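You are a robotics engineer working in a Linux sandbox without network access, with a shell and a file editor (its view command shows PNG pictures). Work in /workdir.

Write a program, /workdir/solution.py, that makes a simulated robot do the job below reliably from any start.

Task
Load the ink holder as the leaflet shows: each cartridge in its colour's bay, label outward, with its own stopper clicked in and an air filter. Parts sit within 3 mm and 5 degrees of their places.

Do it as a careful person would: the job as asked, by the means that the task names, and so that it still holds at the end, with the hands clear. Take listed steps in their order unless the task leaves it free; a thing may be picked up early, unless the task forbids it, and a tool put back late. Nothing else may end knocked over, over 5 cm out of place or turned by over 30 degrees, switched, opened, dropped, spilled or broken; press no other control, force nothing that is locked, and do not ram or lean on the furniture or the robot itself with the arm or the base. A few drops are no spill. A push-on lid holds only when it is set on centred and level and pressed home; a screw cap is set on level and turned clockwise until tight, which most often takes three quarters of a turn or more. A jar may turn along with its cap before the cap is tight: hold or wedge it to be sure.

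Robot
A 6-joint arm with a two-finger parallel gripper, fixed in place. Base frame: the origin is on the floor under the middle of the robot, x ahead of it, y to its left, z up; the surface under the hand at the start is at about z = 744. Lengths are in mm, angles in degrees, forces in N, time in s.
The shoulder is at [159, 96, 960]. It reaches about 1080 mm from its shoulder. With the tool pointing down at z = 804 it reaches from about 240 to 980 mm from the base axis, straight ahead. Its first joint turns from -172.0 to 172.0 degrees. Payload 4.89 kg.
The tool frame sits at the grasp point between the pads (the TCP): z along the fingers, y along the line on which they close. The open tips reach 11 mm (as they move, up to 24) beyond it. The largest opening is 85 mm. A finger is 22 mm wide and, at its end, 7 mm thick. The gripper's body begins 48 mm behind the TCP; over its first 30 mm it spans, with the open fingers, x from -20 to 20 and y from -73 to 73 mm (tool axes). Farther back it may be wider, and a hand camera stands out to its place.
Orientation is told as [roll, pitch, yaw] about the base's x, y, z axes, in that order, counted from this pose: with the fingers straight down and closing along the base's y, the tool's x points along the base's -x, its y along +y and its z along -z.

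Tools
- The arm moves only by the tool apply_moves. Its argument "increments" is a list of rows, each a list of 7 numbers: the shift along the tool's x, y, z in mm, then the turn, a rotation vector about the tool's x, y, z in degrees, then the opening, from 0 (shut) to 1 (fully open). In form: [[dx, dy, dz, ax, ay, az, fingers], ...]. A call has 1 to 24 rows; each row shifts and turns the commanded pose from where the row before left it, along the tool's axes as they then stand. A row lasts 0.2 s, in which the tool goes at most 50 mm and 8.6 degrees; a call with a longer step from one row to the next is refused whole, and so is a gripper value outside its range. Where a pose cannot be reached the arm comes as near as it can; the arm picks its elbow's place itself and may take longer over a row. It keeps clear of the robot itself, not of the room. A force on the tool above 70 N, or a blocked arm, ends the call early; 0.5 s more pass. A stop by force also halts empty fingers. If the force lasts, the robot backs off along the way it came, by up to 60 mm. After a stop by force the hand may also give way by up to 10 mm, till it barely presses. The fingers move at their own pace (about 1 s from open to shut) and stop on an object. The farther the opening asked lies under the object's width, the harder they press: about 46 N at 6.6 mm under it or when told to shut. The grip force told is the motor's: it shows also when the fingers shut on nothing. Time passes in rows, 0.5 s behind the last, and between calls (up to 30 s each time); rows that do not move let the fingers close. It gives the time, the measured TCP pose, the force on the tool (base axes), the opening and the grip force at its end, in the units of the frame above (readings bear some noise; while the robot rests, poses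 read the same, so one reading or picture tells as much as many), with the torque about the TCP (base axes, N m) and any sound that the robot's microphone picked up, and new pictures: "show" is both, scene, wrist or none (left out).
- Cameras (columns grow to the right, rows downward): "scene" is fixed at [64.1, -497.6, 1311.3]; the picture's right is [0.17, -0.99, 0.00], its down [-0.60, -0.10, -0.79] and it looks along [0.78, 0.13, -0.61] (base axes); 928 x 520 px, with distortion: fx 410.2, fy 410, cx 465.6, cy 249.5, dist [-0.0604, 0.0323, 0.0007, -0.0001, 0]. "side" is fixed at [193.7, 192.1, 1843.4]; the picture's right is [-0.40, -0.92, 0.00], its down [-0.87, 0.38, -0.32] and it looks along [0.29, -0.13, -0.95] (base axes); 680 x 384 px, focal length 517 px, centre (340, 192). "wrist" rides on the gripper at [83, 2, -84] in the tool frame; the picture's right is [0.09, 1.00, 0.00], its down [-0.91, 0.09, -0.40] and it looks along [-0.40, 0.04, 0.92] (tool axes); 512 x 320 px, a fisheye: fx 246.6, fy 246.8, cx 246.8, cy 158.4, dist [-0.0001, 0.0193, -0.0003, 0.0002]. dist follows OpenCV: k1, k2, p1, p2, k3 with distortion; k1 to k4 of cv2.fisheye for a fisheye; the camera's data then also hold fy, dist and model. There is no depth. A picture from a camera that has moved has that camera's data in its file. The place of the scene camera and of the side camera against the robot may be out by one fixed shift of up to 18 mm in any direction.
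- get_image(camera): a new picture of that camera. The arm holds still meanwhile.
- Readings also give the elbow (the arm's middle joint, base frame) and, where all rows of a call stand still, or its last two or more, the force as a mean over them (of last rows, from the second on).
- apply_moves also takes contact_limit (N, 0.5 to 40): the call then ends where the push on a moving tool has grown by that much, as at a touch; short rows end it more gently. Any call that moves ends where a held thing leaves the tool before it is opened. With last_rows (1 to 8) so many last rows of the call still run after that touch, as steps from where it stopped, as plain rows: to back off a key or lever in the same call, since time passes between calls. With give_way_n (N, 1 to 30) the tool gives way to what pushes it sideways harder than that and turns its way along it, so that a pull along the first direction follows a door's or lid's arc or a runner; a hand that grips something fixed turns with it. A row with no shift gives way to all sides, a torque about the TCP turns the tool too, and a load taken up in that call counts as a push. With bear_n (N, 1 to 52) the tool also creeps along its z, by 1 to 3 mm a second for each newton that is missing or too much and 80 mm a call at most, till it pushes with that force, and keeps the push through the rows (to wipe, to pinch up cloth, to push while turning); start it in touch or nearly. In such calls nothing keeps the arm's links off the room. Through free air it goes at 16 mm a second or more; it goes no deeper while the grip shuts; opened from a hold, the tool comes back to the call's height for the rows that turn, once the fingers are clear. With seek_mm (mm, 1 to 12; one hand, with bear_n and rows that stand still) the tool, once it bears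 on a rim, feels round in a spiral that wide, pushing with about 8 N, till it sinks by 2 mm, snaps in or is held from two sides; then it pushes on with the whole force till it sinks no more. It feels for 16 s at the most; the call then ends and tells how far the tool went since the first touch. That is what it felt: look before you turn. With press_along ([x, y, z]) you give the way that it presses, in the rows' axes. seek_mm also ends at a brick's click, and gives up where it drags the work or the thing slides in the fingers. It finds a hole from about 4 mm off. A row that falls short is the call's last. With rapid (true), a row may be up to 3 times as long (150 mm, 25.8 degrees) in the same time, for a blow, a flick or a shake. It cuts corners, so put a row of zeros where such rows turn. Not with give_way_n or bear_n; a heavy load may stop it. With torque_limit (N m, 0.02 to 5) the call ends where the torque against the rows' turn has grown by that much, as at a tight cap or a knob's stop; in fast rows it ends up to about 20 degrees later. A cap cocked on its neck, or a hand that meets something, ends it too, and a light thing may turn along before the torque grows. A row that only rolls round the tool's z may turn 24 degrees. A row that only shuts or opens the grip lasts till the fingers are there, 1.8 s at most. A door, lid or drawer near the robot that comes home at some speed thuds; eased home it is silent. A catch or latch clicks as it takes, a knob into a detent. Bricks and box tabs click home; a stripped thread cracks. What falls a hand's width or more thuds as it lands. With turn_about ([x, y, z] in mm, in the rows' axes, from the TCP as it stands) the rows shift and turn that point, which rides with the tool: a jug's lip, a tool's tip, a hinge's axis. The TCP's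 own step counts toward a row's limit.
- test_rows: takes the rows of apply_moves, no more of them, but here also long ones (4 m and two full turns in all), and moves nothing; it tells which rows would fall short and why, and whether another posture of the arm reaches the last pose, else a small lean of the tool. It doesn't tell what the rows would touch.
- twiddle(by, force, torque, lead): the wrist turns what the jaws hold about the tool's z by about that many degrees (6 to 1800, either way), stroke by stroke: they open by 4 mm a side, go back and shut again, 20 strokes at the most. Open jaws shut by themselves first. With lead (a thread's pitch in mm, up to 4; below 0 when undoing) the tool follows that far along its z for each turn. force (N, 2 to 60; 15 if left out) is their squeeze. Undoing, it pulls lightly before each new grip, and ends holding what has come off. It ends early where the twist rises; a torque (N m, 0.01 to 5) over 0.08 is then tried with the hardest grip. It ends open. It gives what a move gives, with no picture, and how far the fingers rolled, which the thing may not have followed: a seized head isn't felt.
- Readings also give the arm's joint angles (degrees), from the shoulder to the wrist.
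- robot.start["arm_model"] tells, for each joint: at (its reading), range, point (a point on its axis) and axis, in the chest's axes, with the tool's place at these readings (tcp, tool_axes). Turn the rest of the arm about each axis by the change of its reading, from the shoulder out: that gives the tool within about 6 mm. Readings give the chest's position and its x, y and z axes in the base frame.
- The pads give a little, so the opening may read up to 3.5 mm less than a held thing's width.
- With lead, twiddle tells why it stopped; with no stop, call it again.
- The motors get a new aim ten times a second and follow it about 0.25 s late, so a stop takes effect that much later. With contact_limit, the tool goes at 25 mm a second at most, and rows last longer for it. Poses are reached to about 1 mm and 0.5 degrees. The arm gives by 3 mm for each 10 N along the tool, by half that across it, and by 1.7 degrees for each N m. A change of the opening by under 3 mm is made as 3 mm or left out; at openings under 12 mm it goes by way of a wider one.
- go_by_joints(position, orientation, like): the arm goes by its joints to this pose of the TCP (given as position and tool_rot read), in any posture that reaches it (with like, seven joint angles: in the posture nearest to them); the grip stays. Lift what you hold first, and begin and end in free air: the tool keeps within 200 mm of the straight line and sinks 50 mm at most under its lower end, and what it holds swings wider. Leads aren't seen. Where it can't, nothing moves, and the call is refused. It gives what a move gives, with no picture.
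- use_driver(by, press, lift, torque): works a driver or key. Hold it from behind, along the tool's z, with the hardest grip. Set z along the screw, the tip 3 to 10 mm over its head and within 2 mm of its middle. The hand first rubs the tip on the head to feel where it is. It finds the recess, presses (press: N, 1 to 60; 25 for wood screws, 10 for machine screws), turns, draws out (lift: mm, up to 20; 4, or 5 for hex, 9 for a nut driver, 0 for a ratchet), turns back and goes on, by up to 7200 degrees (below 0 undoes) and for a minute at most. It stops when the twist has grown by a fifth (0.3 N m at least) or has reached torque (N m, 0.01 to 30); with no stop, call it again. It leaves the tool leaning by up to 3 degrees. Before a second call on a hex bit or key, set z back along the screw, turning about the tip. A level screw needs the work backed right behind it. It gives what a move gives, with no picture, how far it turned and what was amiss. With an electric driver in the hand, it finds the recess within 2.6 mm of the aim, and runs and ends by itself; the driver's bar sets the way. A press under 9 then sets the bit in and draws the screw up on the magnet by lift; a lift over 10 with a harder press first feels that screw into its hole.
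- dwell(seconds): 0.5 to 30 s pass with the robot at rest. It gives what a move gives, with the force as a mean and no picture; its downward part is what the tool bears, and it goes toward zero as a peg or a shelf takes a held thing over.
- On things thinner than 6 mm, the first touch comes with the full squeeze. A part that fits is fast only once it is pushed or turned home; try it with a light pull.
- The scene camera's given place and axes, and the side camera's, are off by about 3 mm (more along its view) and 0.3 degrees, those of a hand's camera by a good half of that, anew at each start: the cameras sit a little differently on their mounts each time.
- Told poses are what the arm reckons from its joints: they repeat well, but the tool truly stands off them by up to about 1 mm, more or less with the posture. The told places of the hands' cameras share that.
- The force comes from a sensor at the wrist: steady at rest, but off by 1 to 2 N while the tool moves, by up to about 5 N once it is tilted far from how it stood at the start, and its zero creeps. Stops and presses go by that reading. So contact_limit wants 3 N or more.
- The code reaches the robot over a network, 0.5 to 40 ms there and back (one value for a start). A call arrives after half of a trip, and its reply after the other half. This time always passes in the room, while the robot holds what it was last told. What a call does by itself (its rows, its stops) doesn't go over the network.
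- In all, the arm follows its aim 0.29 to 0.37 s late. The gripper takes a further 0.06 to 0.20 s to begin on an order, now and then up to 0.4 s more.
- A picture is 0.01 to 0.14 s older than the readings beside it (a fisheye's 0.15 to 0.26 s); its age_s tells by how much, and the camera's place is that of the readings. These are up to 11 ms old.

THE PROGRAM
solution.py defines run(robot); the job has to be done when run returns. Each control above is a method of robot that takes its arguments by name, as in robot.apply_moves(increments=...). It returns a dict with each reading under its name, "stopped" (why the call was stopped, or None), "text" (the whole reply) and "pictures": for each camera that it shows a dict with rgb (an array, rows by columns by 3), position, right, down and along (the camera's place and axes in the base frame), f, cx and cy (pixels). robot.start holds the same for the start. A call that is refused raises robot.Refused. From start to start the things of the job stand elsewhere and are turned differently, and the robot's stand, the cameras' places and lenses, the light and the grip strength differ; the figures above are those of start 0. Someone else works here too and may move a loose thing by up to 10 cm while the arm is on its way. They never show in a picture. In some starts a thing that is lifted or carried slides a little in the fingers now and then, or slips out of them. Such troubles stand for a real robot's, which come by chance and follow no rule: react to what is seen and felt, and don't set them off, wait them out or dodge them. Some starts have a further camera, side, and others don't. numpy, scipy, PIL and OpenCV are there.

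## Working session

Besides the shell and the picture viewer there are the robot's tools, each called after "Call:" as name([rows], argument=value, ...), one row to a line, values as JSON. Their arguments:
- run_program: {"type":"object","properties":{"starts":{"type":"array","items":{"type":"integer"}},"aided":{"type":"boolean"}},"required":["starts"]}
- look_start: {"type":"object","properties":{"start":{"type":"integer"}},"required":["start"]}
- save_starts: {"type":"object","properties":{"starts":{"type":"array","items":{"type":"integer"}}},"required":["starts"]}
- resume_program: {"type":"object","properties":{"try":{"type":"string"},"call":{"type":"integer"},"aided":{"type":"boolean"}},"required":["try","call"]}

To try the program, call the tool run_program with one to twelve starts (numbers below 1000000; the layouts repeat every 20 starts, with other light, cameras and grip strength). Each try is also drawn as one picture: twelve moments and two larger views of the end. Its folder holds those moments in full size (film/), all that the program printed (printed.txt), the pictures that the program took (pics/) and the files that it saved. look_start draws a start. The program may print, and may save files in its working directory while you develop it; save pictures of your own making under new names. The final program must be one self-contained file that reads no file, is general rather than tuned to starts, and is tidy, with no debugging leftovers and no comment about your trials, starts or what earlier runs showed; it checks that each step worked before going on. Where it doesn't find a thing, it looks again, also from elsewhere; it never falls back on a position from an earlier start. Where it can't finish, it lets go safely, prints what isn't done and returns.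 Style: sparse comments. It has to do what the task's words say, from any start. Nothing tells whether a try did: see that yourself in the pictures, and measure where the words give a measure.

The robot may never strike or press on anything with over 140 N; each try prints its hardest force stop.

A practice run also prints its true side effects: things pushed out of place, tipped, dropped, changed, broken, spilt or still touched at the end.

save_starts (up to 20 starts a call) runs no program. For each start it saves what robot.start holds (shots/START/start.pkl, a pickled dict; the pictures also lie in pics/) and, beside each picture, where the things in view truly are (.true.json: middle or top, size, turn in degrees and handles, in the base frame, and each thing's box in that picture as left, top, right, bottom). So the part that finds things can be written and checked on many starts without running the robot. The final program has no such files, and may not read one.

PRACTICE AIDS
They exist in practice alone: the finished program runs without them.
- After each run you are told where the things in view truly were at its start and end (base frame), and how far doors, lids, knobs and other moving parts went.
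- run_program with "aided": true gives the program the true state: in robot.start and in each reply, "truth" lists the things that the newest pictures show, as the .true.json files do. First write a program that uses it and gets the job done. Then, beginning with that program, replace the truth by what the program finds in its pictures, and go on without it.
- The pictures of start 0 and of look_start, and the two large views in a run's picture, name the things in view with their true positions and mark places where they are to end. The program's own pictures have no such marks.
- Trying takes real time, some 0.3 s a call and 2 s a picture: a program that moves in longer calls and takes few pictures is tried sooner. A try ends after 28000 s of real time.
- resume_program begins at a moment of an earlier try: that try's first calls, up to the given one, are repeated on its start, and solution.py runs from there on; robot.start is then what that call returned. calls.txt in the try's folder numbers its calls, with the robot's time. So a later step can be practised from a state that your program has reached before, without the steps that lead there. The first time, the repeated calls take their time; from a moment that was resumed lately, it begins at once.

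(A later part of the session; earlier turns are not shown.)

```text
1891 DONE stopper yellow
   .1905   fit stopper 0.76 [ 0.2 -0.1  0. ]
1905 inspect True stopper orange [-163.9 -176.3    7.5] tilt 90 head -112 [-3.  7.  7.]
1916 take stopper orange sq True lean -72 hold 3.1 [-3.   0.  21.3] -> [-3.1  0.4 21.4] left -1.0 open 29.0 w 14.8 55.8
1923   grip 0.53 [0. 0. 0.] [-0.  0. -0.] 14.8 true None
1927   feel 3 left 0.0 of 5.5 [-0.   0.2  0. ] [-0.5  0.9  0.9] 14.8
1929   plug left 0.0 [-1.1  1.2  0.4] 145.0
   .1946    push 0.2 [-1.5  1.1 14.2] []
   .1949    push 1.7 [-3.5  1.4 23.3] ['heard: snap']
1949   press touch 1.0 end -0.7 [-3.5  1.4 23.3] ['heard: snap']
1950 DONE stopper orange
   .1964   fit stopper 0.58 [ 0.3 -0.1  0. ]
   .1969   fit stopper 0.63 [ 0.4 -0.   0. ]
1969 inspect True stopper grey [ -80.6 -426.7    7.5] tilt 90 head -46 [-1. -0. -1.]
1982 take stopper grey sq True lean 72 hold 3.1 [ 3.   0.  21.3] -> [ 3.6 -0.1 21.5] left -0.7 open 29.0 w 14.8 55.9
1991   grip 0.48 [ 0.  0. -0.] [-0. -0.  0.] 14.8 true None
1996   feel 3 left 0.3 of 6.1 [-0.2  0.3  0.3] [1.4 0.  1.1] 14.8
1997   plug left 0.4 [0.4 0.8 0.1] 0.0
   .2011    push 0.4 [-1.6  1.1 13.9] []
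   .2013    push 1.6 [-4.   2.1 25.4] ['heard: snap']
2013   press touch 1.1 end -0.5 [-4.   2.1 25.4] ['heard: snap']
2015 DONE stopper grey
2019 END calls 925 pics 188 real 1870 cpu 196
Not done: filter for grey.

start 207: the program ran to its end; ended at 3442 s after 1491 calls; force stops 0; side effects: none; picture: runs/021_start207/film.png
truly, at the start (base frame, mm): black ink cartridge middle [858.0, 12.0, 789.0], turned -154.0 degrees; air filter middle [536.0, -280.0, 757.0], turned 163.0 degrees; cyan ink cartridge middle [665.0, 257.0, 789.0], turned -83.0 degrees; air filter middle [832.0, -172.0, 757.0], turned -155.0 degrees; magenta ink cartridge middle [601.0, 358.0, 789.0], turned -108.0 degrees; air filter middle [533.0, -394.0, 757.0], turned 87.0 degrees; yellow ink cartridge middle [486.0, 174.0, 789.0], turned 16.0 degrees; air filter middle [682.0, -237.0, 757.0], turned 116.0 degrees; orange ink cartridge middle [790.0, 239.0, 789.0], turned -49.0 degrees; air filter middle [599.0, -186.0, 757.0], turned -88.0 degrees; grey ink cartridge middle [801.0, 359.0, 789.0], turned 59.0 degrees; air filter middle [798.0, -35.0, 753.0], turned 135.0 degrees; black stopper middle [590.0, -384.0, 749.0], turned 10.0 degrees; cyan stopper middle [762.0, -26.0, 750.0], turned 12.0 degrees; magenta stopper middle [798.0, -389.0, 749.0], turned 122.0 degrees; yellow stopper middle [858.0, -63.0, 749.0], turned 85.0 degrees
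truly, at the end (base frame, mm): black ink cartridge middle [684.0, 106.0, 801.0], turned -87.0 degrees; air filter middle [710.0, -81.0, 852.0], turned 163.0 degrees; cyan ink cartridge middle [687.0, 59.0, 801.0], turned -87.0 degrees; air filter middle [707.0, -34.0, 852.0], turned -154.0 degrees; magenta ink cartridge middle [690.0, 12.0, 801.0], turned -86.0 degrees; air filter middle [713.0, -127.0, 852.0], turned 87.0 degrees; yellow ink cartridge middle [693.0, -35.0, 801.0], turned -87.0 degrees; air filter middle [699.0, 107.0, 852.0], turned 175.0 degrees; orange ink cartridge middle [695.0, -82.0, 801.0], turned -87.0 degrees; air filter middle [705.0, 13.0, 852.0], turned -88.0 degrees; grey ink cartridge middle [698.0, -128.0, 801.0], turned -87.0 degrees; air filter middle [702.0, 60.0, 852.0], turned -131.0 degrees; black stopper middle [670.0, 105.0, 851.0], turned 139.0 degrees; cyan stopper middle [672.0, 59.0, 851.0], turned 164.0 degrees; magenta stopper middle [675.0, 12.0, 851.0], turned -162.0 degrees; yellow stopper middle [678.0, -36.0, 851.0], turned -131.0 degrees
4.5 [ 0.   0.  17.2] -> [ 0.3  0.6 17.2] left -1.5 open 29.0 w 14.8 91.5
3045 put down [-106.2 -100.    25.5] left 0.2 14.8
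   .3061   fit stopper 0.60 [ 0.2 -0.   0. ]
   .3070   fit stopper 0.63 [ 0.3 -0.1  0. ]
3070 inspect True stopper grey [-106.1 -100.2    7.5] tilt 90 head 0 [-3. -0. -1.]
3084 take stopper grey sq True lean 90 hold 4.5 [ 0.   0.  17.2] -> [ 0.2  0.1 17.2] left -1.3 open 29.0 w 14.8 91.7
3091 put down [-106.3 -100.    25.5] left -0.7 14.8
   .3106   fit stopper 0.66 [-0.2  0.1 -0. ]
3106 inspect True stopper grey [-106.5  -99.8    7.5] tilt 90 head 0 [-2. -0. -1.]
3121 take stopper grey sq True lean 90 hold 4.5 [ 0.   0.  17.2] -> [ 0.1  0.3 17.2] left -1.7 open 29.0 w 14.8 91.8
3128 put down [-106.4 -100.    25.5] left 0.4 14.8
   .3143   fit stopper 0.67 [ 0.1  0.2 -0. ]
3143 inspect True stopper grey [-106.3 -100.     7.5] tilt 90 head 1 [-2. -0. -1.]
3157 take stopper grey sq True lean 90 hold 4.5 [ 0.   0.  17.2] -> [-0.1 -0.1 17.2] left -1.7 open 29.0 w 14.8 91.7
3164 put down [-106.6 -100.    25.5] left -0.1 14.8
3251 fits s56 s38 s34 s33 f32 s30 s30 s29 s29 s29 f28 s28 s28 s28 f28 s28 s28 f27 s26 s25
3251 search [('s', 'grey', -105, -100, 8, 90)]
   .3293   fit stopper 0.67 [-0.8 -0.2  0. ]
3293 inspect True stopper grey [-106.1 -100.1    7.5] tilt 90 head 1 [-2. -0. -1.]
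3308 take stopper grey sq True lean 90 hold 4.5 [ 0.   0.  17.2] -> [ 0.2 -0.  17.2] left -1.5 open 29.0 w 14.8 91.6
3315 put down [-106.3 -100.    25.5] left -0.1 14.8
   .3331   fit stopper 0.60 [ 0.2 -0.   0. ]
   .3340   fit stopper 0.62 [0.2 0.  0. ]
3340 inspect True stopper grey [-106.5 -100.4    7.5] tilt 90 head -0 [-2. -0. -1.]
3354 take stopper grey sq True lean 90 hold 4.5 [ 0.   0.  17.2] -> [-0.3 -0.  17.2] left -1.6 open 29.0 w 14.8 91.9
3361 put down [-106.8 -100.    25.5] left 0.2 14.8
   .3377   fit stopper 0.67 [-0.3 -0.3 -0. ]
3377 inspect True stopper grey [-106.8 -100.4    7.5] tilt 90 head 1 [-2. -0. -1.]
3391 take stopper grey sq True lean 90 hold 4.5 [ 0.   0.  17.2] -> [-0.   0.1 17.2] left -1.5 open 29.0 w 14.8 91.4
3398 put down [-106.5 -100.    25.5] left 0.0 14.8
   .3414   fit stopper 0.65 [-0.2  0.2  0. ]
3414 inspect True stopper grey [-107.3 -100.3    7.5] tilt 90 head 1 [-2. -0. -1.]
3428 take stopper grey sq True lean 90 hold 4.5 [ 0.   0.  17.2] -> [-0.5  0.2 17.2] left -1.4 open 29.0 w 14.8 91.3
3435 put down [-107.  -100.    25.5] left -0.6 14.8
3442 END calls 1491 pics 305 real 3064 cpu 459
Not done: stopper for grey.

start 208: the program ran to its end; ended at 610 s after 262 calls; force stops 0; side effects: none; picture: runs/021_start208/film.png
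truly, at the start (base frame, mm): black ink cartridge middle [498.0, 73.0, 787.0], turned 76.0 degrees; air filter middle [515.0, -122.0, 755.0], turned 132.0 degrees; cyan ink cartridge middle [795.0, -17.0, 787.0], turned -136.0 degrees; air filter middle [540.0, -485.0, 755.0], turned -10.0 degrees; magenta ink cartridge middle [690.0, 257.0, 787.0], turned -71.0 degrees; air filter middle [830.0, -598.0, 755.0], turned 41.0 degrees; yellow ink cartridge middle [450.0, -82.0, 787.0], turned 3.0 degrees; air filter middle [838.0, -457.0, 755.0], turned -54.0 degrees; orange ink cartridge middle [640.0, 135.0, 787.0], turned -113.0 degrees; air filter middle [489.0, -317.0, 755.0], turned 110.0 degrees; grey ink cartridge middle [525.0, -1.0, 787.0], turned -146.0 degrees; air filter middle [634.0, -365.0, 755.0], turned -40.0 degrees; black stopper middle [612.0, -249.0, 747.0], turned 165.0 degrees; cyan stopper middle [825.0, -343.0, 747.0], turned -12.0 degrees; magenta stopper middle [822.0, -500.0, 747.0], turned -149.0 degrees; yellow stopper middle [707.0, -343.0, 747.0], turned -108.0 degrees
truly, at the end (base frame, mm): black ink cartridge middle [660.0, -54.0, 799.0], turned -86.0 degrees; air filter middle [515.0, -122.0, 755.0], turned 132.0 degrees; cyan ink cartridge middle [664.0, -101.0, 799.0], turned -86.0 degrees; air filter middle [540.0, -485.0, 755.0], turned -10.0 degrees; magenta ink cartridge middle [813.0, -15.0, 754.0], turned -87.0 degrees; air filter middle [830.0, -598.0, 755.0], turned 41.0 degrees; yellow ink cartridge middle [450.0, -82.0, 787.0], turned 3.0 degrees; air filter middle [838.0, -457.0, 755.0], turned -54.0 degrees; orange ink cartridge middle [640.0, 135.0, 787.0], turned -113.0 degrees; air filter middle [489.0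, -317.0, 755.0], turned 110.0 degrees; grey ink cartridge middle [525.0, -1.0, 787.0], turned -146.0 degrees; air filter middle [634.0, -365.0, 755.0], turned -40.0 degrees; black stopper middle [612.0, -249.0, 747.0], turned 165.0 degrees; cyan stopper middle [825.0, -343.0, 747.0], turned -12.0 degrees; magenta stopper middle [822.0, -500.0, 747.0], turned -149.0 degrees; yellow stopper middle [707.0, -343.0, 747.0], turned -108.0 degrees
eft -0.3 [-1.6  0.   4.5]
 248 inspect True cartridge cyan [  6.3  70.2 107. ] tilt 0 head -0  cyan [ 0.5  0.9 -0.9] 0
 248 DONE cartridge cyan
 258 inspect True cartridge magenta [ 57.2 426.   95. ] tilt 0 head 14  magenta [ 0.3  0.4 -0.9] 0
 269 take cartridge magenta sq True lean 0 hold 3.7 [-0.   0.  -6.1] -> [ 0.3  0.  -6.4] left -0.2 open 42.0 w 27.9 93.0
 274 STOP stopped in row 22: the held thing left the tool [107.5 177.  131.9] [0.2, -0.2, 10.9]
Setback: it slipped out of the fingers.
 356 fits f74 f73 f73 f70 f70 s69 f68 s66 s64 s59 s59 s58 f40 s36 s36 s35 s34 s34 s31 s31
 356 search [('c', 'grey', -125, 180, 95, 0), ('c', 'orange', -1, 309, 95, 0), ('c', 'yellow', -206, 104, 95, 0), ('f', None, -144, -304, 18, 0), ('f', None, -42, -190, 18, 0), ('f', None, -143, 60, 18, 0), ('f', None, 137, -437, 18, 0), ('f', None, 155, -296, 18, 0), ('s', 'cyan', 154, -183, 8, 90), ('f', None, -183, -132, 18, 0), ('s', 'magenta', 133, -340, 8, 90), ('s', 'yellow', 31, -176, 9, 67), ('s', 'orange', -124, -130, 8, 90), ('s', 'black', -54, -70, 8, 90), ('s', 'grey', -126, -28, 8, 90)]
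 462 fits f78 f76 f76 f75 s71 f69 f68 s68 f68 s66 s60 s58 s58 f44 s39 s37 s37 s36 f35 s34
 462 search [('c', 'yellow', -205, 104, 95, 0), ('c', 'orange', -1, 308, 95, 0), ('c', 'grey', -125, 180, 95, 0), ('f', None, -41, -191, 18, 0), ('f', None, 155, -296, 18, 0), ('f', None, -144, -305, 18, 0), ('s', 'cyan', 154, -183, 8, 90), ('f', None, 137, -437, 18, 0), ('f', None, -143, 60, 18, 0), ('s', 'magenta', 133, -339, 9, 78), ('f', None, -183, -133, 18, 0), ('s', 'yellow', 31, -175, 10, 51), ('s', 'orange', -125, -130, 8, 90), ('s', 'black', -55, -69, 8, 90), ('s', 'grey', -125, -28, 8, 90)]
 573 fits f74 f72 f71 f71 s71 f70 f67 s67 f64 s63 f61 s60 s58 s52 f40 s38 s36 s33 s32 s32
 573 search [('c', 'orange', -1, 309, 95, 0), ('c', 'grey', -125, 180, 95, 0), ('c', 'yellow', -205, 104, 95, 0), ('f', None, -183, -133, 18, 0), ('f', None, -143, 60, 18, 0), ('f', None, -41, -190, 18, 0), ('s', 'cyan', 154, -184, 8, 90), ('f', None, -144, -305, 18, 0), ('f', None, 156, -297, 18, 0), ('s', 'magenta', 134, -339, 9, 72), ('f', None, 137, -437, 18, 0), ('s', 'yellow', 31, -176, 9, 70), ('s', 'orange', -124, -130, 8, 90), ('s', 'grey', -126, -29, 8, 90), ('s', 'black', -55, -70, 8, 90)]
 610 END calls 262 pics 107 real 689 cpu 119
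Not done: cartridge for magenta, yellow, orange, grey; filter for black, cyan, magenta, yellow, orange, grey; stopper for black, cyan, magenta, yellow, orange, grey.

start 210: the program ran to its end; ended at 1642 s after 785 calls; force stops 0; side effects: none; picture: runs/021_start210/film.png
truly, at the start (base frame, mm): black ink cartridge middle [460.0, 434.0, 783.0], turned 48.0 degrees; air filter middle [814.0, 134.0, 751.0], turned 38.0 degrees; cyan ink cartridge middle [743.0, 310.0, 783.0], turned -126.0 degrees; air filter middle [445.0, 25.0, 751.0], turned -10.0 degrees; magenta ink cartridge middle [681.0, 420.0, 783.0], turned -34.0 degrees; air filter middle [503.0, -13.0, 751.0], turned -55.0 degrees; yellow ink cartridge middle [607.0, 453.0, 783.0], turned 26.0 degrees; air filter middle [780.0, -18.0, 751.0], turned 59.0 degrees; orange ink cartridge middle [512.0, 324.0, 783.0], turned 116.0 degrees; air filter middle [568.0, -68.0, 751.0], turned -136.0 degrees; grey ink cartridge middle [582.0, 376.0, 783.0], turned -17.0 degrees; air filter middle [751.0, -323.0, 751.0], turned 0.0 degrees; black stopper middle [535.0, -268.0, 743.0], turned -25.0 degrees; cyan stopper middle [592.0, 120.0, 743.0], turned -105.0 degrees; magenta stopper middle [556.0, 7.0, 743.0], turned -20.0 degrees; yellow stopper middle [625.0, -267.0, 746.0], turned 136.0 degrees
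truly, at the end (base frame, mm): black ink cartridge middle [645.0, 222.0, 795.0], turned -85.0 degrees; air filter middle [663.0, 177.0, 845.0], turned 38.0 degrees; cyan ink cartridge middle [649.0, 176.0, 795.0], turned -85.0 degrees; air filter middle [676.0, 36.0, 845.0], turned -10.0 degrees; magenta ink cartridge middle [652.0, 129.0, 795.0], turned -85.0 degrees; air filter middle [667.0, 130.0, 845.0], turned -55.0 degrees; yellow ink cartridge middle [657.0, 82.0, 795.0], turned -85.0 degrees; air filter middle [659.0, 224.0, 845.0], turned 59.0 degrees; orange ink cartridge middle [661.0, 35.0, 795.0], turned -85.0 degrees; air filter middle [671.0, 84.0, 845.0], turned -136.0 degrees; grey ink cartridge middle [665.0, -12.0, 795.0], turned -85.0 degrees; air filter middle [680.0, -11.0, 845.0], turned 0.0 degrees; black stopper middle [630.0, 221.0, 845.0], turned -175.0 degrees; cyan stopper middle [634.0, 175.0, 845.0], turned 141.0 degrees; magenta stopper middle [638.0, 127.0, 845.0], turned 140.0 degrees; yellow stopper middle [642.0, 81.0, 845.0], turned -38.0 degrees
en 29.0 w 14.8 47.8
1280   grip 0.54 [0. 0. 0.] [ 0. -0. -0.] 14.8 true None
1284   feel 3 left -0.4 of 4.9 [ 0.  -0.3 -0.4] [1.8 0.8 1.5] 14.8
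1286   plug left -0.8 [1.8 0.7 1.4] 0.0
   .1300    push 0.4 [-2.3  0.8 13.1] []
   .1303    push 1.5 [-3.5  0.7 22.2] ['heard: snap']
1303   press touch 0.6 end -0.9 [-3.5  0.7 22.2] ['heard: snap']
1304 DONE stopper orange
   .1318   fit stopper 0.71 [0.1 0.6 0. ]
1318 inspect True stopper grey [  56.8 -182.6    7.5] tilt 90 head -152 [-2. -0. -2.]
1334 take stopper grey sq False lean 102 hold 4.0 [-1.   3.9 19.4] -> [-1.1  4.  19.4] left -1.7 open 34.5 w 19.9 48.1
1346 put down [-144.4  -29.9   27.1] left -0.0 19.9
   .1363   fit stopper 0.70 [ 1.  -5.7 -0. ]
1363 inspect True stopper grey [-146.8  -30.1    7.5] tilt 90 head 178 [-2. -0. -1.]
1376 take stopper grey sq True lean -72 hold 3.1 [-3.   0.  21.3] -> [-2.7  0.  21.3] left -1.6 open 29.0 w 14.8 47.8
1386   grip 0.45 [-0.  0.  0.] [ 0.  0. -0.] 14.8 true None
1390   feel 3 left 0.2 of 5.1 [0.4 0.2 0.2] [1.2 0.5 1.6] 14.8
1392   plug left -0.8 [1.6 0.8 2.4] 180.0
   .1411    push 0.3 [-2.   0.8 13.4] []
   .1414    push 0.6 [-3.5  0.3 24.1] []
   .1416    push 1.5 [-6.7  1.5 35.7] ['heard: snap']
1416   press touch 0.5 end -1.0 [-6.7  1.5 35.7] ['heard: snap']
1418 DONE stopper grey
   .1432   fit stopper 0.76 [-0.2  0.5 -0. ]
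1432 inspect True stopper magenta [-106.7  -99.5    7.5] tilt 90 head -0 [-3. 13. -9.] magenta [ 0.2  0.7 -1.3] 91
1446 take stopper magenta sq True lean 90 hold 4.5 [ 0.   0.  17.2] -> [-0.4 -0.1 17.2] left -1.5 open 29.0 w 14.8 48.0
1457 put down [-122.   -96.    25.5] left -0.2 14.8
1543 fits s62 s37 s36 s35 s34 s33 s33 s32 s32 s32 s29 s29 s29 s29 s27 s26 s25 s25 s24 s24
1543 search [('s', 'magenta', -122, -96, 8, 90)]
   .1586   fit stopper 0.78 [-0.1  0.2  0. ]
1586 inspect True stopper magenta [-121.9  -95.3    7.5] tilt 90 head 150 [-2. 12. -9.] magenta [-0.9  0.3 -1.3] 91
1600 take stopper magenta sq True lean -72 hold 3.1 [-3.   0.  21.3] -> [-2.8 -0.1 21.3] left -1.4 open 29.0 w 14.8 48.1
1609   grip 0.55 [ 0. -0. -0.] [ 0.  0. -0.] 14.8 true [-0.1 -0.3 -0.6] 2
1614   feel 3 left -0.4 of 5.2 [ 0.1 -0.4 -0.4] [ 1.2 -1.7  1.3] 14.8
1615   plug left -0.5 [ 1.3 -1.4  1.6] 145.0
   .1634    push 0.4 [-1.7  0.9 13.4] []
   .1637    push 1.9 [-4.4  0.8 24.4] ['heard: snap']
1637   press touch 0.7 end -1.2 [-4.4  0.8 24.4] ['heard: snap']
1638 DONE stopper magenta
1642 END calls 785 pics 129 real 1527 cpu 96
The holder is loaded.

start 211: the program ran to its end; ended at 2353 s after 1037 calls; force stops 1, the hardest at 97 N; side effects: none; picture: runs/021_start211/film.png
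truly, at the start (base frame, mm): black ink cartridge middle [520.0, -10.0, 778.0], turned 176.0 degrees; air filter middle [629.0, -124.0, 746.0], turned -161.0 degrees; cyan ink cartridge middle [917.0, 319.0, 778.0], turned 6.0 degrees; air filter middle [819.0, -459.0, 746.0], turned -131.0 degrees; magenta ink cartridge middle [726.0, 271.0, 778.0], turned -16.0 degrees; air filter middle [776.0, -250.0, 740.0], turned -18.0 degrees; yellow ink cartridge middle [820.0, 177.0, 778.0], turned -179.0 degrees; air filter middle [580.0, -533.0, 746.0], turned -94.0 degrees; orange ink cartridge middle [823.0, 31.0, 778.0], turned 80.0 degrees; air filter middle [489.0, -219.0, 746.0], turned 121.0 degrees; grey ink cartridge middle [606.0, 194.0, 778.0], turned -93.0 degrees; air filter middle [771.0, -310.0, 746.0], turned -138.0 degrees; black stopper middle [551.0, -469.0, 738.0], turned 3.0 degrees; cyan stopper middle [775.0, -562.0, 738.0], turned -99.0 degrees; magenta stopper middle [843.0, -228.0, 742.0], turned 101.0 degrees; yellow stopper middle [782.0, -137.0, 738.0], turned 161.0 degrees
truly, at the end (base frame, mm): black ink cartridge middle [733.0, -20.0, 790.0], turned -97.0 degrees; air filter middle [742.0, -68.0, 840.0], turned -160.0 degrees; cyan ink cartridge middle [728.0, -66.0, 790.0], turned -97.0 degrees; air filter middle [731.0, -162.0, 840.0], turned -131.0 degrees; magenta ink cartridge middle [722.0, -113.0, 790.0], turned -97.0 degrees; air filter middle [762.0, -233.0, 740.0], turned 23.0 degrees; yellow ink cartridge middle [716.0, -160.0, 790.0], turned -97.0 degrees; air filter middle [726.0, -209.0, 840.0], turned -94.0 degrees; orange ink cartridge middle [711.0, -206.0, 790.0], turned -97.0 degrees; air filter middle [736.0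, -115.0, 840.0], turned 121.0 degrees; grey ink cartridge middle [705.0, -253.0, 790.0], turned -97.0 degrees; air filter middle [748.0, -21.0, 840.0], turned -138.0 degrees; black stopper middle [719.0, -18.0, 839.0], turned 125.0 degrees; cyan stopper middle [713.0, -64.0, 839.0], turned 139.0 degrees; magenta stopper middle [707.0, -111.0, 839.0], turned 1.0 degrees; yellow stopper middle [702.0, -158.0, 839.0], turned 157.0 degrees
72 hold 3.1 [-3.   0.  21.3] -> [-3.   0.7 21.4] left -1.5 open 29.0 w 14.8 81.2
2042   grip 0.59 [0. 0. 0.] [ 0. -0.  0.] 14.8 true [-0.2  0.3 -0.2] 1
2046   feel 3 left -0.4 of 5.5 [ 0.2 -0.3 -0.4] [ 3.1 -2.   0.8] 14.8
2048   plug left -0.7 [ 2.8 -1.9  1.2] -145.0
   .2066    push 0.6 [-1.5 -0.1 12.5] []
   .2068    push 0.9 [-4.6 -0.3 25.3] []
   .2071    push 1.1 [-4.8  0.8 35.4] []
   .2074    push 2.0 [-7.2  2.3 46.4] ['heard: snap']
2074   press touch 0.6 end -1.4 [-7.2  2.3 46.4] ['heard: snap']
2076 DONE stopper yellow
   .2089   fit stopper 0.74 [ 0.  -0.1  0. ]
2089 inspect True stopper orange [-130.4 -274.3    7.5] tilt 90 head 68 [-3.  7.  7.]
2103 take stopper orange sq True lean 72 hold 3.1 [ 3.   0.  21.3] -> [ 3.   0.1 21.4] left -1.0 open 19.0 w 14.8 77.8
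2111   grip 0.56 [ 0. -0. -0.] [0. 0. 0.] 14.8 true None
2116   feel 3 left -0.5 of 5.4 [ 0.2 -0.2 -0.5] [ 2.2 -3.1 -1.5] 14.8
2117   plug left -0.9 [ 2.  -3.3 -1.1] 0.0
   .2132    push 0.3 [-1.1  0.4 13.1] []
   .2135    push 0.7 [-4.   1.8 25.9] []
   .2138    push 1.0 [-5.   0.8 36. ] []
   .2141    push 1.8 [-9.3  4.  46.8] ['heard: snap']
2141   press touch 0.5 end -1.3 [-9.3  4.  46.8] ['heard: snap']
2142 DONE stopper orange
   .2155   fit stopper 0.71 [-0.2 -0.3  0. ]
2155 inspect True stopper grey [-119.4 -125.6    7.5] tilt 90 head 180 [-1. -0. -1.]
2167 take stopper grey sq True lean -72 hold 3.1 [-3.   0.  21.3] -> [-3.   0.3 21.3] left -1.7 open 29.0 w 14.8 81.5
2170 STOP stopped in row 14: the held thing left the tool [-103.1 -123.7   72.9] [24.7, -22.2, -61.1]
Setback: it slipped out of the fingers.
2252 fits s54 f53 s35 s35 s33 f31 f30 s29 s28 s28 s28 s28 f27 s27 s27 s27 s26 s26 f25 s25
2252 search [('s', 'grey', -108, -106, 8, 90), ('f', None, 62, -94, 10, 90)]
   .2296   fit stopper 0.67 [ 0.1 -0.4  0. ]
2296 inspect True stopper grey [-108.2 -106.6    7.5] tilt 90 head 148 [-2. -0. -1.]
2309 take stopper grey sq True lean -72 hold 3.1 [-3.   0.  21.3] -> [-2.5 -0.1 21.2] left -1.6 open 29.0 w 14.8 81.7
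2317   grip 0.39 [-0.  0.  0.] [-0. -0.  0.] 14.8 true None
2322   feel 3 left -0.1 of 4.9 [ 0.5 -0.3 -0.1] [ 2.  -2.7 -1.5] 14.8
2323   plug left -1.0 [ 2.2 -2.4 -1.4] 180.0
   .2342    push 0.3 [-3.4  2.  16. ] []
   .2345    push 0.4 [-4.7  1.3 25.8] []
   .2348    push 1.5 [-8.2  4.3 37.3] ['heard: snap']
2348   press touch 0.3 end -1.2 [-8.2  4.3 37.3] ['heard: snap']
2349 DONE stopper grey
2353 END calls 1037 pics 238 real 2220 cpu 331
Not done: filter for grey.

start 212: the program ran to its end; ended at 268 s after 123 calls; force stops 0; side effects: none; picture: runs/021_start212/film.png
truly, at the start (base frame, mm): black ink cartridge middle [852.0, 470.0, 797.0], turned 45.0 degrees; air filter middle [856.0, 101.0, 763.0], turned 66.0 degrees; cyan ink cartridge middle [735.0, 288.0, 797.0], turned -5.0 degrees; air filter middle [798.0, 41.0, 765.0], turned -132.0 degrees; magenta ink cartridge middle [627.0, 292.0, 797.0], turned 176.0 degrees; air filter middle [871.0, -131.0, 765.0], turned -140.0 degrees; yellow ink cartridge middle [655.0, 398.0, 797.0], turned 155.0 degrees; air filter middle [611.0, -33.0, 765.0], turned -178.0 degrees; orange ink cartridge middle [825.0, 406.0, 797.0], turned -106.0 degrees; air filter middle [573.0, 39.0, 765.0], turned 149.0 degrees; grey ink cartridge middle [896.0, 225.0, 797.0], turned -144.0 degrees; air filter middle [570.0, -139.0, 765.0], turned 146.0 degrees; black stopper middle [814.0, -332.0, 757.0], turned -161.0 degrees; cyan stopper middle [786.0, -139.0, 757.0], turned 101.0 degrees; magenta stopper middle [736.0, -20.0, 769.0], turned 175.0 degrees; yellow stopper middle [843.0, 18.0, 757.0], turned -146.0 degrees
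truly, at the end (base frame, mm): black ink cartridge middle [689.0, 341.0, 763.0], turned -6.0 degrees; air filter middle [856.0, 101.0, 763.0], turned 66.0 degrees; cyan ink cartridge middle [721.0, 266.0, 797.0], turned -2.0 degrees; air filter middle [798.0, 41.0, 765.0], turned -132.0 degrees; magenta ink cartridge middle [627.0, 292.0, 797.0], turned 176.0 degrees; air filter middle [871.0, -131.0, 765.0], turned -140.0 degrees; yellow ink cartridge middle [650.0, 401.0, 797.0], turned 150.0 degrees; air filter middle [611.0, -33.0, 765.0], turned -178.0 degrees; orange ink cartridge middle [797.0, 350.0, 763.0], turned -110.0 degrees; air filter middle [573.0, 39.0, 765.0], turned 149.0 degrees; grey ink cartridge middle [896.0, 225.0, 797.0], turned -144.0 degrees; air filter middle [570.0, -139.0, 765.0], turned 146.0 degrees; black stopper middle [814.0, -332.0, 757.0], turned -161.0 degrees; cyan stopper middle [786.0, -139.0, 757.0], turned 101.0 degrees; magenta stopper middle [601.0, 126.0, 757.0], turned -1.0 degrees; yellow stopper middle [843.0, 18.0, 757.0], turned -146.0 degrees
  27 holder 0.8052095 0.86 [733.4  48.4 749.3]
 106 board [ -48.8 -269.1   21.5] -49.36 0.98 leaflet [224. 182.   4.]
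 106 fits f73 f72 f70 f68 f68 f68 s67 f65 s61 s60 s59 s59 s58 f57 f56 s53 s33 s32 s31 s31
 106 search [('c', 'cyan', -3, 239, 95, 0), ('c', 'black', 110, 423, 95, 0), ('c', 'magenta', -111, 241, 95, 0), ('c', 'orange', 84, 359, 95, 0), ('c', 'grey', 159, 179, 95, 0), ('c', 'yellow', -85, 347, 95, 0), ('f', None, 141, -177, 18, 0), ('f', None, -121, -84, 18, 0), ('f', None, -160, -192, 18, 0), ('f', None, 65, -6, 18, 0), ('s', 'cyan', 55, -183, 8, 90), ('f', None, -160, -13, 18, 0), ('s', 'orange', 41, -412, 8, 90), ('s', 'black', 85, -381, 8, 90), ('s', 'grey', -108, -4, 8, 90), ('s', 'magenta', 1, -70, 19, 90), ('f', None, 119, 56, 13, 116), ('s', 'yellow', 108, -25, 9, 108)]
 147 bays [0.1 0.1 0.1 0.1 0.7 0.2]
 166 fish left 0.3 [ 0.  -0.   0.2] [ 0.  -0.   0.4] 20.3
 178 put down [-140.8   75.    25.9] left 0.9 20.3
   .190   fit stopper 0.74 [ 7.2  3.2 -2. ]
 190 inspect True stopper magenta [-133.7   78.1    7.5] tilt 90 head 87 [-4. 12. -6.] magenta [-0.   0.8  0.2] 91
 210 fish left 0.1 [ 0.  -0.2  0.5] [ 0.  -0.2  0.5] 0.0
 230 inspect True cartridge black [109.9 423.4  95. ] tilt 0 head 136  black [0.1 0.5 0.2] 0
 246 take cartridge black sq True lean -15 hold 3.7 [ 0.   0.  -6.1] -> [-0.8 -0.  -6. ] left 0.3 open 42.0 w 28.1 72.4
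Gave up: row 1 steps farther than a row can; nothing moved.
 260 put down [-142.3  150.    89.4] left 28.4 28.1
 268 END calls 122 pics 38 real 295 cpu 24
Not done: cartridge for black, cyan, magenta, yellow, orange, grey; filter for black, cyan, magenta, yellow, orange, grey; stopper for black, cyan, magenta, yellow, orange, grey.

start 213: the program ran to its end; ended at 1604 s after 802 calls; force stops 0; side effects: none; picture: runs/021_start213/film.png
truly, at the start (base frame, mm): black ink cartridge middle [690.0, 393.0, 780.0], turned -31.0 degrees; air filter middle [689.0, 10.0, 748.0], turned 63.0 degrees; cyan ink cartridge middle [529.0, 278.0, 780.0], turned -11.0 degrees; air filter middle [766.0, 20.0, 760.0], turned -160.0 degrees; magenta ink cartridge middle [627.0, 286.0, 780.0], turned -88.0 degrees; air filter middle [606.0, -217.0, 748.0], turned 102.0 degrees; yellow ink cartridge middle [566.0, 158.0, 780.0], turned 38.0 degrees; air filter middle [607.0, -125.0, 748.0], turned 4.0 degrees; orange ink cartridge middle [803.0, 441.0, 780.0], turned -175.0 degrees; air filter middle [655.0, -207.0, 748.0], turned -179.0 degrees; grey ink cartridge middle [818.0, 280.0, 780.0], turned 19.0 degrees; air filter middle [655.0, 48.0, 748.0], turned -1.0 degrees; black stopper middle [904.0, -88.0, 740.0], turned 81.0 degrees; cyan stopper middle [673.0, 99.0, 740.0], turned 144.0 degrees; magenta stopper middle [596.0, 24.0, 740.0], turned 123.0 degrees; yellow stopper middle [680.0, -69.0, 740.0], turned -113.0 degrees
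truly, at the end (base frame, mm): black ink cartridge middle [744.0, 202.0, 792.0], turned -86.0 degrees; air filter middle [759.0, 203.0, 842.0], turned 63.0 degrees; cyan ink cartridge middle [747.0, 154.0, 792.0], turned -86.0 degrees; air filter middle [765.0, 108.0, 842.0], turned -23.0 degrees; magenta ink cartridge middle [750.0, 107.0, 792.0], turned -86.0 degrees; air filter middle [775.0, -32.0, 842.0], turned 102.0 degrees; yellow ink cartridge middle [754.0, 60.0, 792.0], turned -86.0 degrees; air filter middle [769.0, 61.0, 842.0], turned 4.0 degrees; orange ink cartridge middle [756.0, 14.0, 792.0], turned -86.0 degrees; air filter middle [771.0, 15.0, 842.0], turned -179.0 degrees; grey ink cartridge middle [760.0, -33.0, 792.0], turned -86.0 degrees; air filter middle [762.0, 155.0, 842.0], turned -1.0 degrees; black stopper middle [730.0, 201.0, 841.0], turned 104.0 degrees; cyan stopper middle [733.0, 153.0, 841.0], turned 163.0 degrees; magenta stopper middle [736.0, 106.0, 841.0], turned 148.0 degrees; yellow stopper middle [739.0, 59.0, 841.0], turned 148.0 degrees
 49.7
1374   grip 0.60 [ 0. -0. -0.] [ 0.  0. -0.] 14.8 true [ 0.6 -0.  -0.8] 2
1378   feel 3 left -0.4 of 5.5 [ 0.5 -0.4 -0.4] [1.9 0.8 3.7] 14.8
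1379   plug left -0.5 [1.8 0.2 4.5] 145.0
   .1397    push 0.4 [-1.5  0.5 13.1] []
   .1400    push 0.9 [-4.   0.9 23.7] []
   .1402    push 1.9 [-6.5  0.8 34.2] ['heard: snap']
1402   press touch 0.8 end -1.1 [-6.5  0.8 34.2] ['heard: snap']
1404 DONE stopper magenta
   .1418   fit stopper 0.73 [-0.2 -0.6 -1. ]
1418 inspect True stopper yellow [ -77.2 -151.3    7.5] tilt 90 head -117 [-2.  1. 13.] yellow [-0.5 -0.3 -0.3] 91
1431 take stopper yellow sq True lean -72 hold 3.1 [-3.   0.  21.3] -> [-3.4  0.3 21.5] left -1.2 open 29.0 w 14.8 50.0
1438   grip 0.64 [-0.  0.  0.] [-0.  0.  0.] 14.8 true [-0.5 -0.2 -1.2] 1
1443   feel 3 left -0.1 of 5.9 [-0.2  0.3 -0.1] [2.6 1.  4.1] 14.8
1444   plug left -0.5 [2.3 0.8 4.2] 145.0
   .1462    push 0.3 [-1.9  0.4 13. ] []
   .1464    push 0.4 [-5.1  0.9 25.5] []
   .1467    push 0.6 [-4.9  1.8 35.4] []
   .1470    push 1.7 [-7.4  0.9 45.4] ['heard: snap']
1470   press touch 0.6 end -1.1 [-7.4  0.9 45.4] ['heard: snap']
1471 DONE stopper yellow
   .1485   fit stopper 0.70 [-0.6  0.2  0. ]
1485 inspect True stopper orange [   7.8 -427.9    7.5] tilt 90 head -160 [-3.  6.  7.]
1497 take stopper orange sq True lean -72 hold 3.1 [-3.  -0.  21.3] -> [-2.9  0.  21.3] left -1.2 open 29.0 w 14.8 50.3
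1506   grip 0.57 [ 0.  0. -0.] [-0. -0. -0.] 14.8 true None
1511   feel 3 left -0.3 of 5.4 [ 0.1  0.5 -0.3] [2.8 1.3 3.3] 14.8
1512   plug left -0.3 [2.6 1.  4.2] 145.0
   .1530    push 0.3 [-1.9  0.8 12.9] []
   .1532    push 0.5 [-4.8  1.4 25.2] []
   .1535    push 1.7 [-7.   0.6 35.9] ['heard: snap']
1535   press touch 0.7 end -1.0 [-7.   0.6 35.9] ['heard: snap']
1536 DONE stopper orange
   .1549   fit stopper 0.78 [-0.5 -0.   0. ]
1549 inspect True stopper grey [-165.9 -365.7    7.5] tilt 90 head 127 [-1. -0. -1.]
1562 take stopper grey sq True lean -72 hold 3.1 [-3.   0.  21.3] -> [-2.6  0.2 21.2] left -1.3 open 29.0 w 14.8 50.1
1570   grip 0.48 [0. 0. 0.] [ 0. -0. -0.] 14.8 true None
1575   feel 3 left -0.5 of 5.0 [ 0.   0.6 -0.5] [1.2 1.  2.9] 14.8
1576   plug left -0.5 [1.  1.1 2.5] -145.0
   .1593    push 0.3 [-1.8  0.5 13.3] []
   .1596    push 0.6 [-4.1  1.1 23.6] []
   .1598    push 1.6 [-6.5  0.3 34.5] ['heard: snap']
1598   press touch 0.7 end -0.9 [-6.5  0.3 34.5] ['heard: snap']
1600 DONE stopper grey
1604 END calls 802 pics 126 real 1534 cpu 68
The holder is loaded.

start 215: the program ran to its end; ended at 1843 s after 874 calls; force stops 0; side effects: none; picture: runs/021_start215/film.png
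truly, at the start (base frame, mm): black ink cartridge middle [605.0, 293.0, 778.0], turned 51.0 degrees; air filter middle [789.0, -48.0, 740.0], turned -28.0 degrees; cyan ink cartridge middle [856.0, 185.0, 778.0], turned -28.0 degrees; air filter middle [573.0, -140.0, 746.0], turned -82.0 degrees; magenta ink cartridge middle [520.0, -29.0, 778.0], turned -158.0 degrees; air filter middle [638.0, -204.0, 746.0], turned -121.0 degrees; yellow ink cartridge middle [608.0, 161.0, 778.0], turned -110.0 degrees; air filter middle [803.0, -215.0, 746.0], turned -165.0 degrees; orange ink cartridge middle [600.0, -62.0, 778.0], turned 9.0 degrees; air filter middle [632.0, -145.0, 746.0], turned 150.0 degrees; grey ink cartridge middle [839.0, 297.0, 778.0], turned 30.0 degrees; air filter middle [556.0, -237.0, 746.0], turned -1.0 degrees; cyan stopper middle [669.0, 45.0, 738.0], turned -152.0 degrees; magenta stopper middle [818.0, -413.0, 738.0], turned 166.0 degrees; yellow stopper middle [687.0, -237.0, 738.0], turned -89.0 degrees; orange stopper middle [528.0, -385.0, 738.0], turned 31.0 degrees
truly, at the end (base frame, mm): black ink cartridge middle [735.0, 77.0, 790.0], turned -95.0 degrees; air filter middle [746.0, 29.0, 840.0], turned 42.0 degrees; cyan ink cartridge middle [731.0, 30.0, 790.0], turned -95.0 degrees; air filter middle [738.0, -66.0, 840.0], turned -81.0 degrees; magenta ink cartridge middle [727.0, -17.0, 790.0], turned -95.0 degrees; air filter middle [734.0, -113.0, 840.0], turned -121.0 degrees; yellow ink cartridge middle [723.0, -64.0, 790.0], turned -95.0 degrees; air filter middle [750.0, 75.0, 840.0], turned -163.0 degrees; orange ink cartridge middle [720.0, -111.0, 790.0], turned -95.0 degrees; air filter middle [742.0, -18.0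, 840.0], turned 150.0 degrees; grey ink cartridge middle [716.0, -158.0, 790.0], turned -95.0 degrees; air filter middle [730.0, -159.0, 840.0], turned -1.0 degrees; black stopper middle [720.0, 78.0, 839.0], turned 24.0 degrees; cyan stopper middle [717.0, 31.0, 839.0], turned -37.0 degrees; magenta stopper middle [713.0, -16.0, 839.0], turned 137.0 degrees; yellow stopper middle [709.0, -63.0, 839.0], turned 105.0 degrees
.2  2.8 26.1] []
   .1505    push 0.7 [-6.1  2.1 36.3] []
   .1508    push 1.7 [-10.1   4.5  47.2] ['heard: snap']
1508   press touch 1.1 end -0.6 [-10.1   4.5  47.2] ['heard: snap']
1510 DONE stopper grey
1590 fits s74 s74 s62 s61 s39 s36 f36 s36 s36 f35 s35 s34 s34 f33 s33 s32 s32 f32 s31 s31
1590 search [('s', 'cyan', 185, 111, 9, 180), ('s', 'black', -74, 144, 6, 180)]
   .1632   fit stopper 0.72 [-0.8  0.8 -0. ]
1632 inspect True stopper black [-74.6 144.6   6. ] tilt 180 head 0 [-8.  0. -1.]
1646 take stopper black sq True lean -140 hold 2.7 [ 6.   0.  21.1] -> [ 5.9  0.2 21.2] left -0.0 open 29.0 w 14.8 79.0
1654 put down [-109.1  175.    27.8] left 0.2 14.8
   .1670   fit stopper 0.72 [ 4.7  0.  -1.9]
1670 inspect True stopper black [-117.6  174.9    7.5] tilt 90 head -180 [-6.  0. -1.] black [-0.5  0.1  1.5] 91
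1683 take stopper black sq True lean -72 hold 3.1 [-3.   0.  21.3] -> [-2.5  0.2 21.2] left -0.4 open 29.0 w 14.8 78.5
1691   grip 0.45 [ 0. -0.  0.] [ 0. -0. -0.] 14.8 true [ 1.2 -0.6  0. ] 2
1696   feel 3 left 0.6 of 4.9 [ 0.3 -0.1  0.6] [0.7 1.5 2.5] 14.8
1697   plug left 0.4 [1.1 1.1 1. ] 145.0
   .1715    push 0.3 [-1.7  1.2 13. ] []
   .1718    push 0.7 [-3.   1.  25.1] []
   .1721    push 0.9 [-5.2  1.  35.5] []
   .1724    push 2.1 [-9.   1.  46.4] ['heard: snap']
1724   press touch 1.4 end -0.7 [-9.   1.  46.4] ['heard: snap']
1725 DONE stopper black
   .1743   fit stopper 0.83 [-0.2  0.4 -2.8]
1743 inspect True stopper cyan [185.2 111.5   6. ] tilt 180 head 0 [-5. -8. -4.] cyan [-0.1 -0.3  1. ] 180
1758 take stopper cyan sq True lean -160 hold 2.2 [ 0.  -0.  22.3] -> [-0.   0.4 22.3] left -1.0 open 29.0 w 14.8 79.1
1771 put down [-121.4  178.7   26.5] left 0.1 14.8
   .1790   fit stopper 0.75 [-2.3  3.2 -1.9]
1790 inspect True stopper cyan [-111.2  174.4    7.5] tilt 90 head -31 [-3. -9. -4.] cyan [ 0.5 -0.4  1.5] 91
1801 take stopper cyan sq True lean 72 hold 3.1 [ 3.  -0.  21.3] -> [ 2.9 -0.3 21.3] left -0.8 open 29.0 w 14.8 78.3
1808   grip 0.52 [-0.  0.  0.] [0. 0. 0.] 14.8 true [-0.4 -0.6 -0.1] 1
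1812   feel 3 left 0.4 of 5.3 [-0.4  0.2  0.4] [0.9 1.  1.7] 14.8
1814   plug left 0.3 [1.1 1.2 0.9] 0.0
   .1829    push 0.3 [-2.3  1.1 13.5] []
   .1831    push 0.9 [-3.5  0.2 26.1] []
   .1834    push 1.1 [-3.9  1.1 36.3] []
   .1837    push 2.1 [-7.5  1.6 47.6] ['heard: snap']
1837   press touch 1.4 end -0.7 [-7.5  1.6 47.6] ['heard: snap']
1838 DONE stopper cyan
1843 END calls 874 pics 139 real 1701 cpu 96
The holder is loaded.
```

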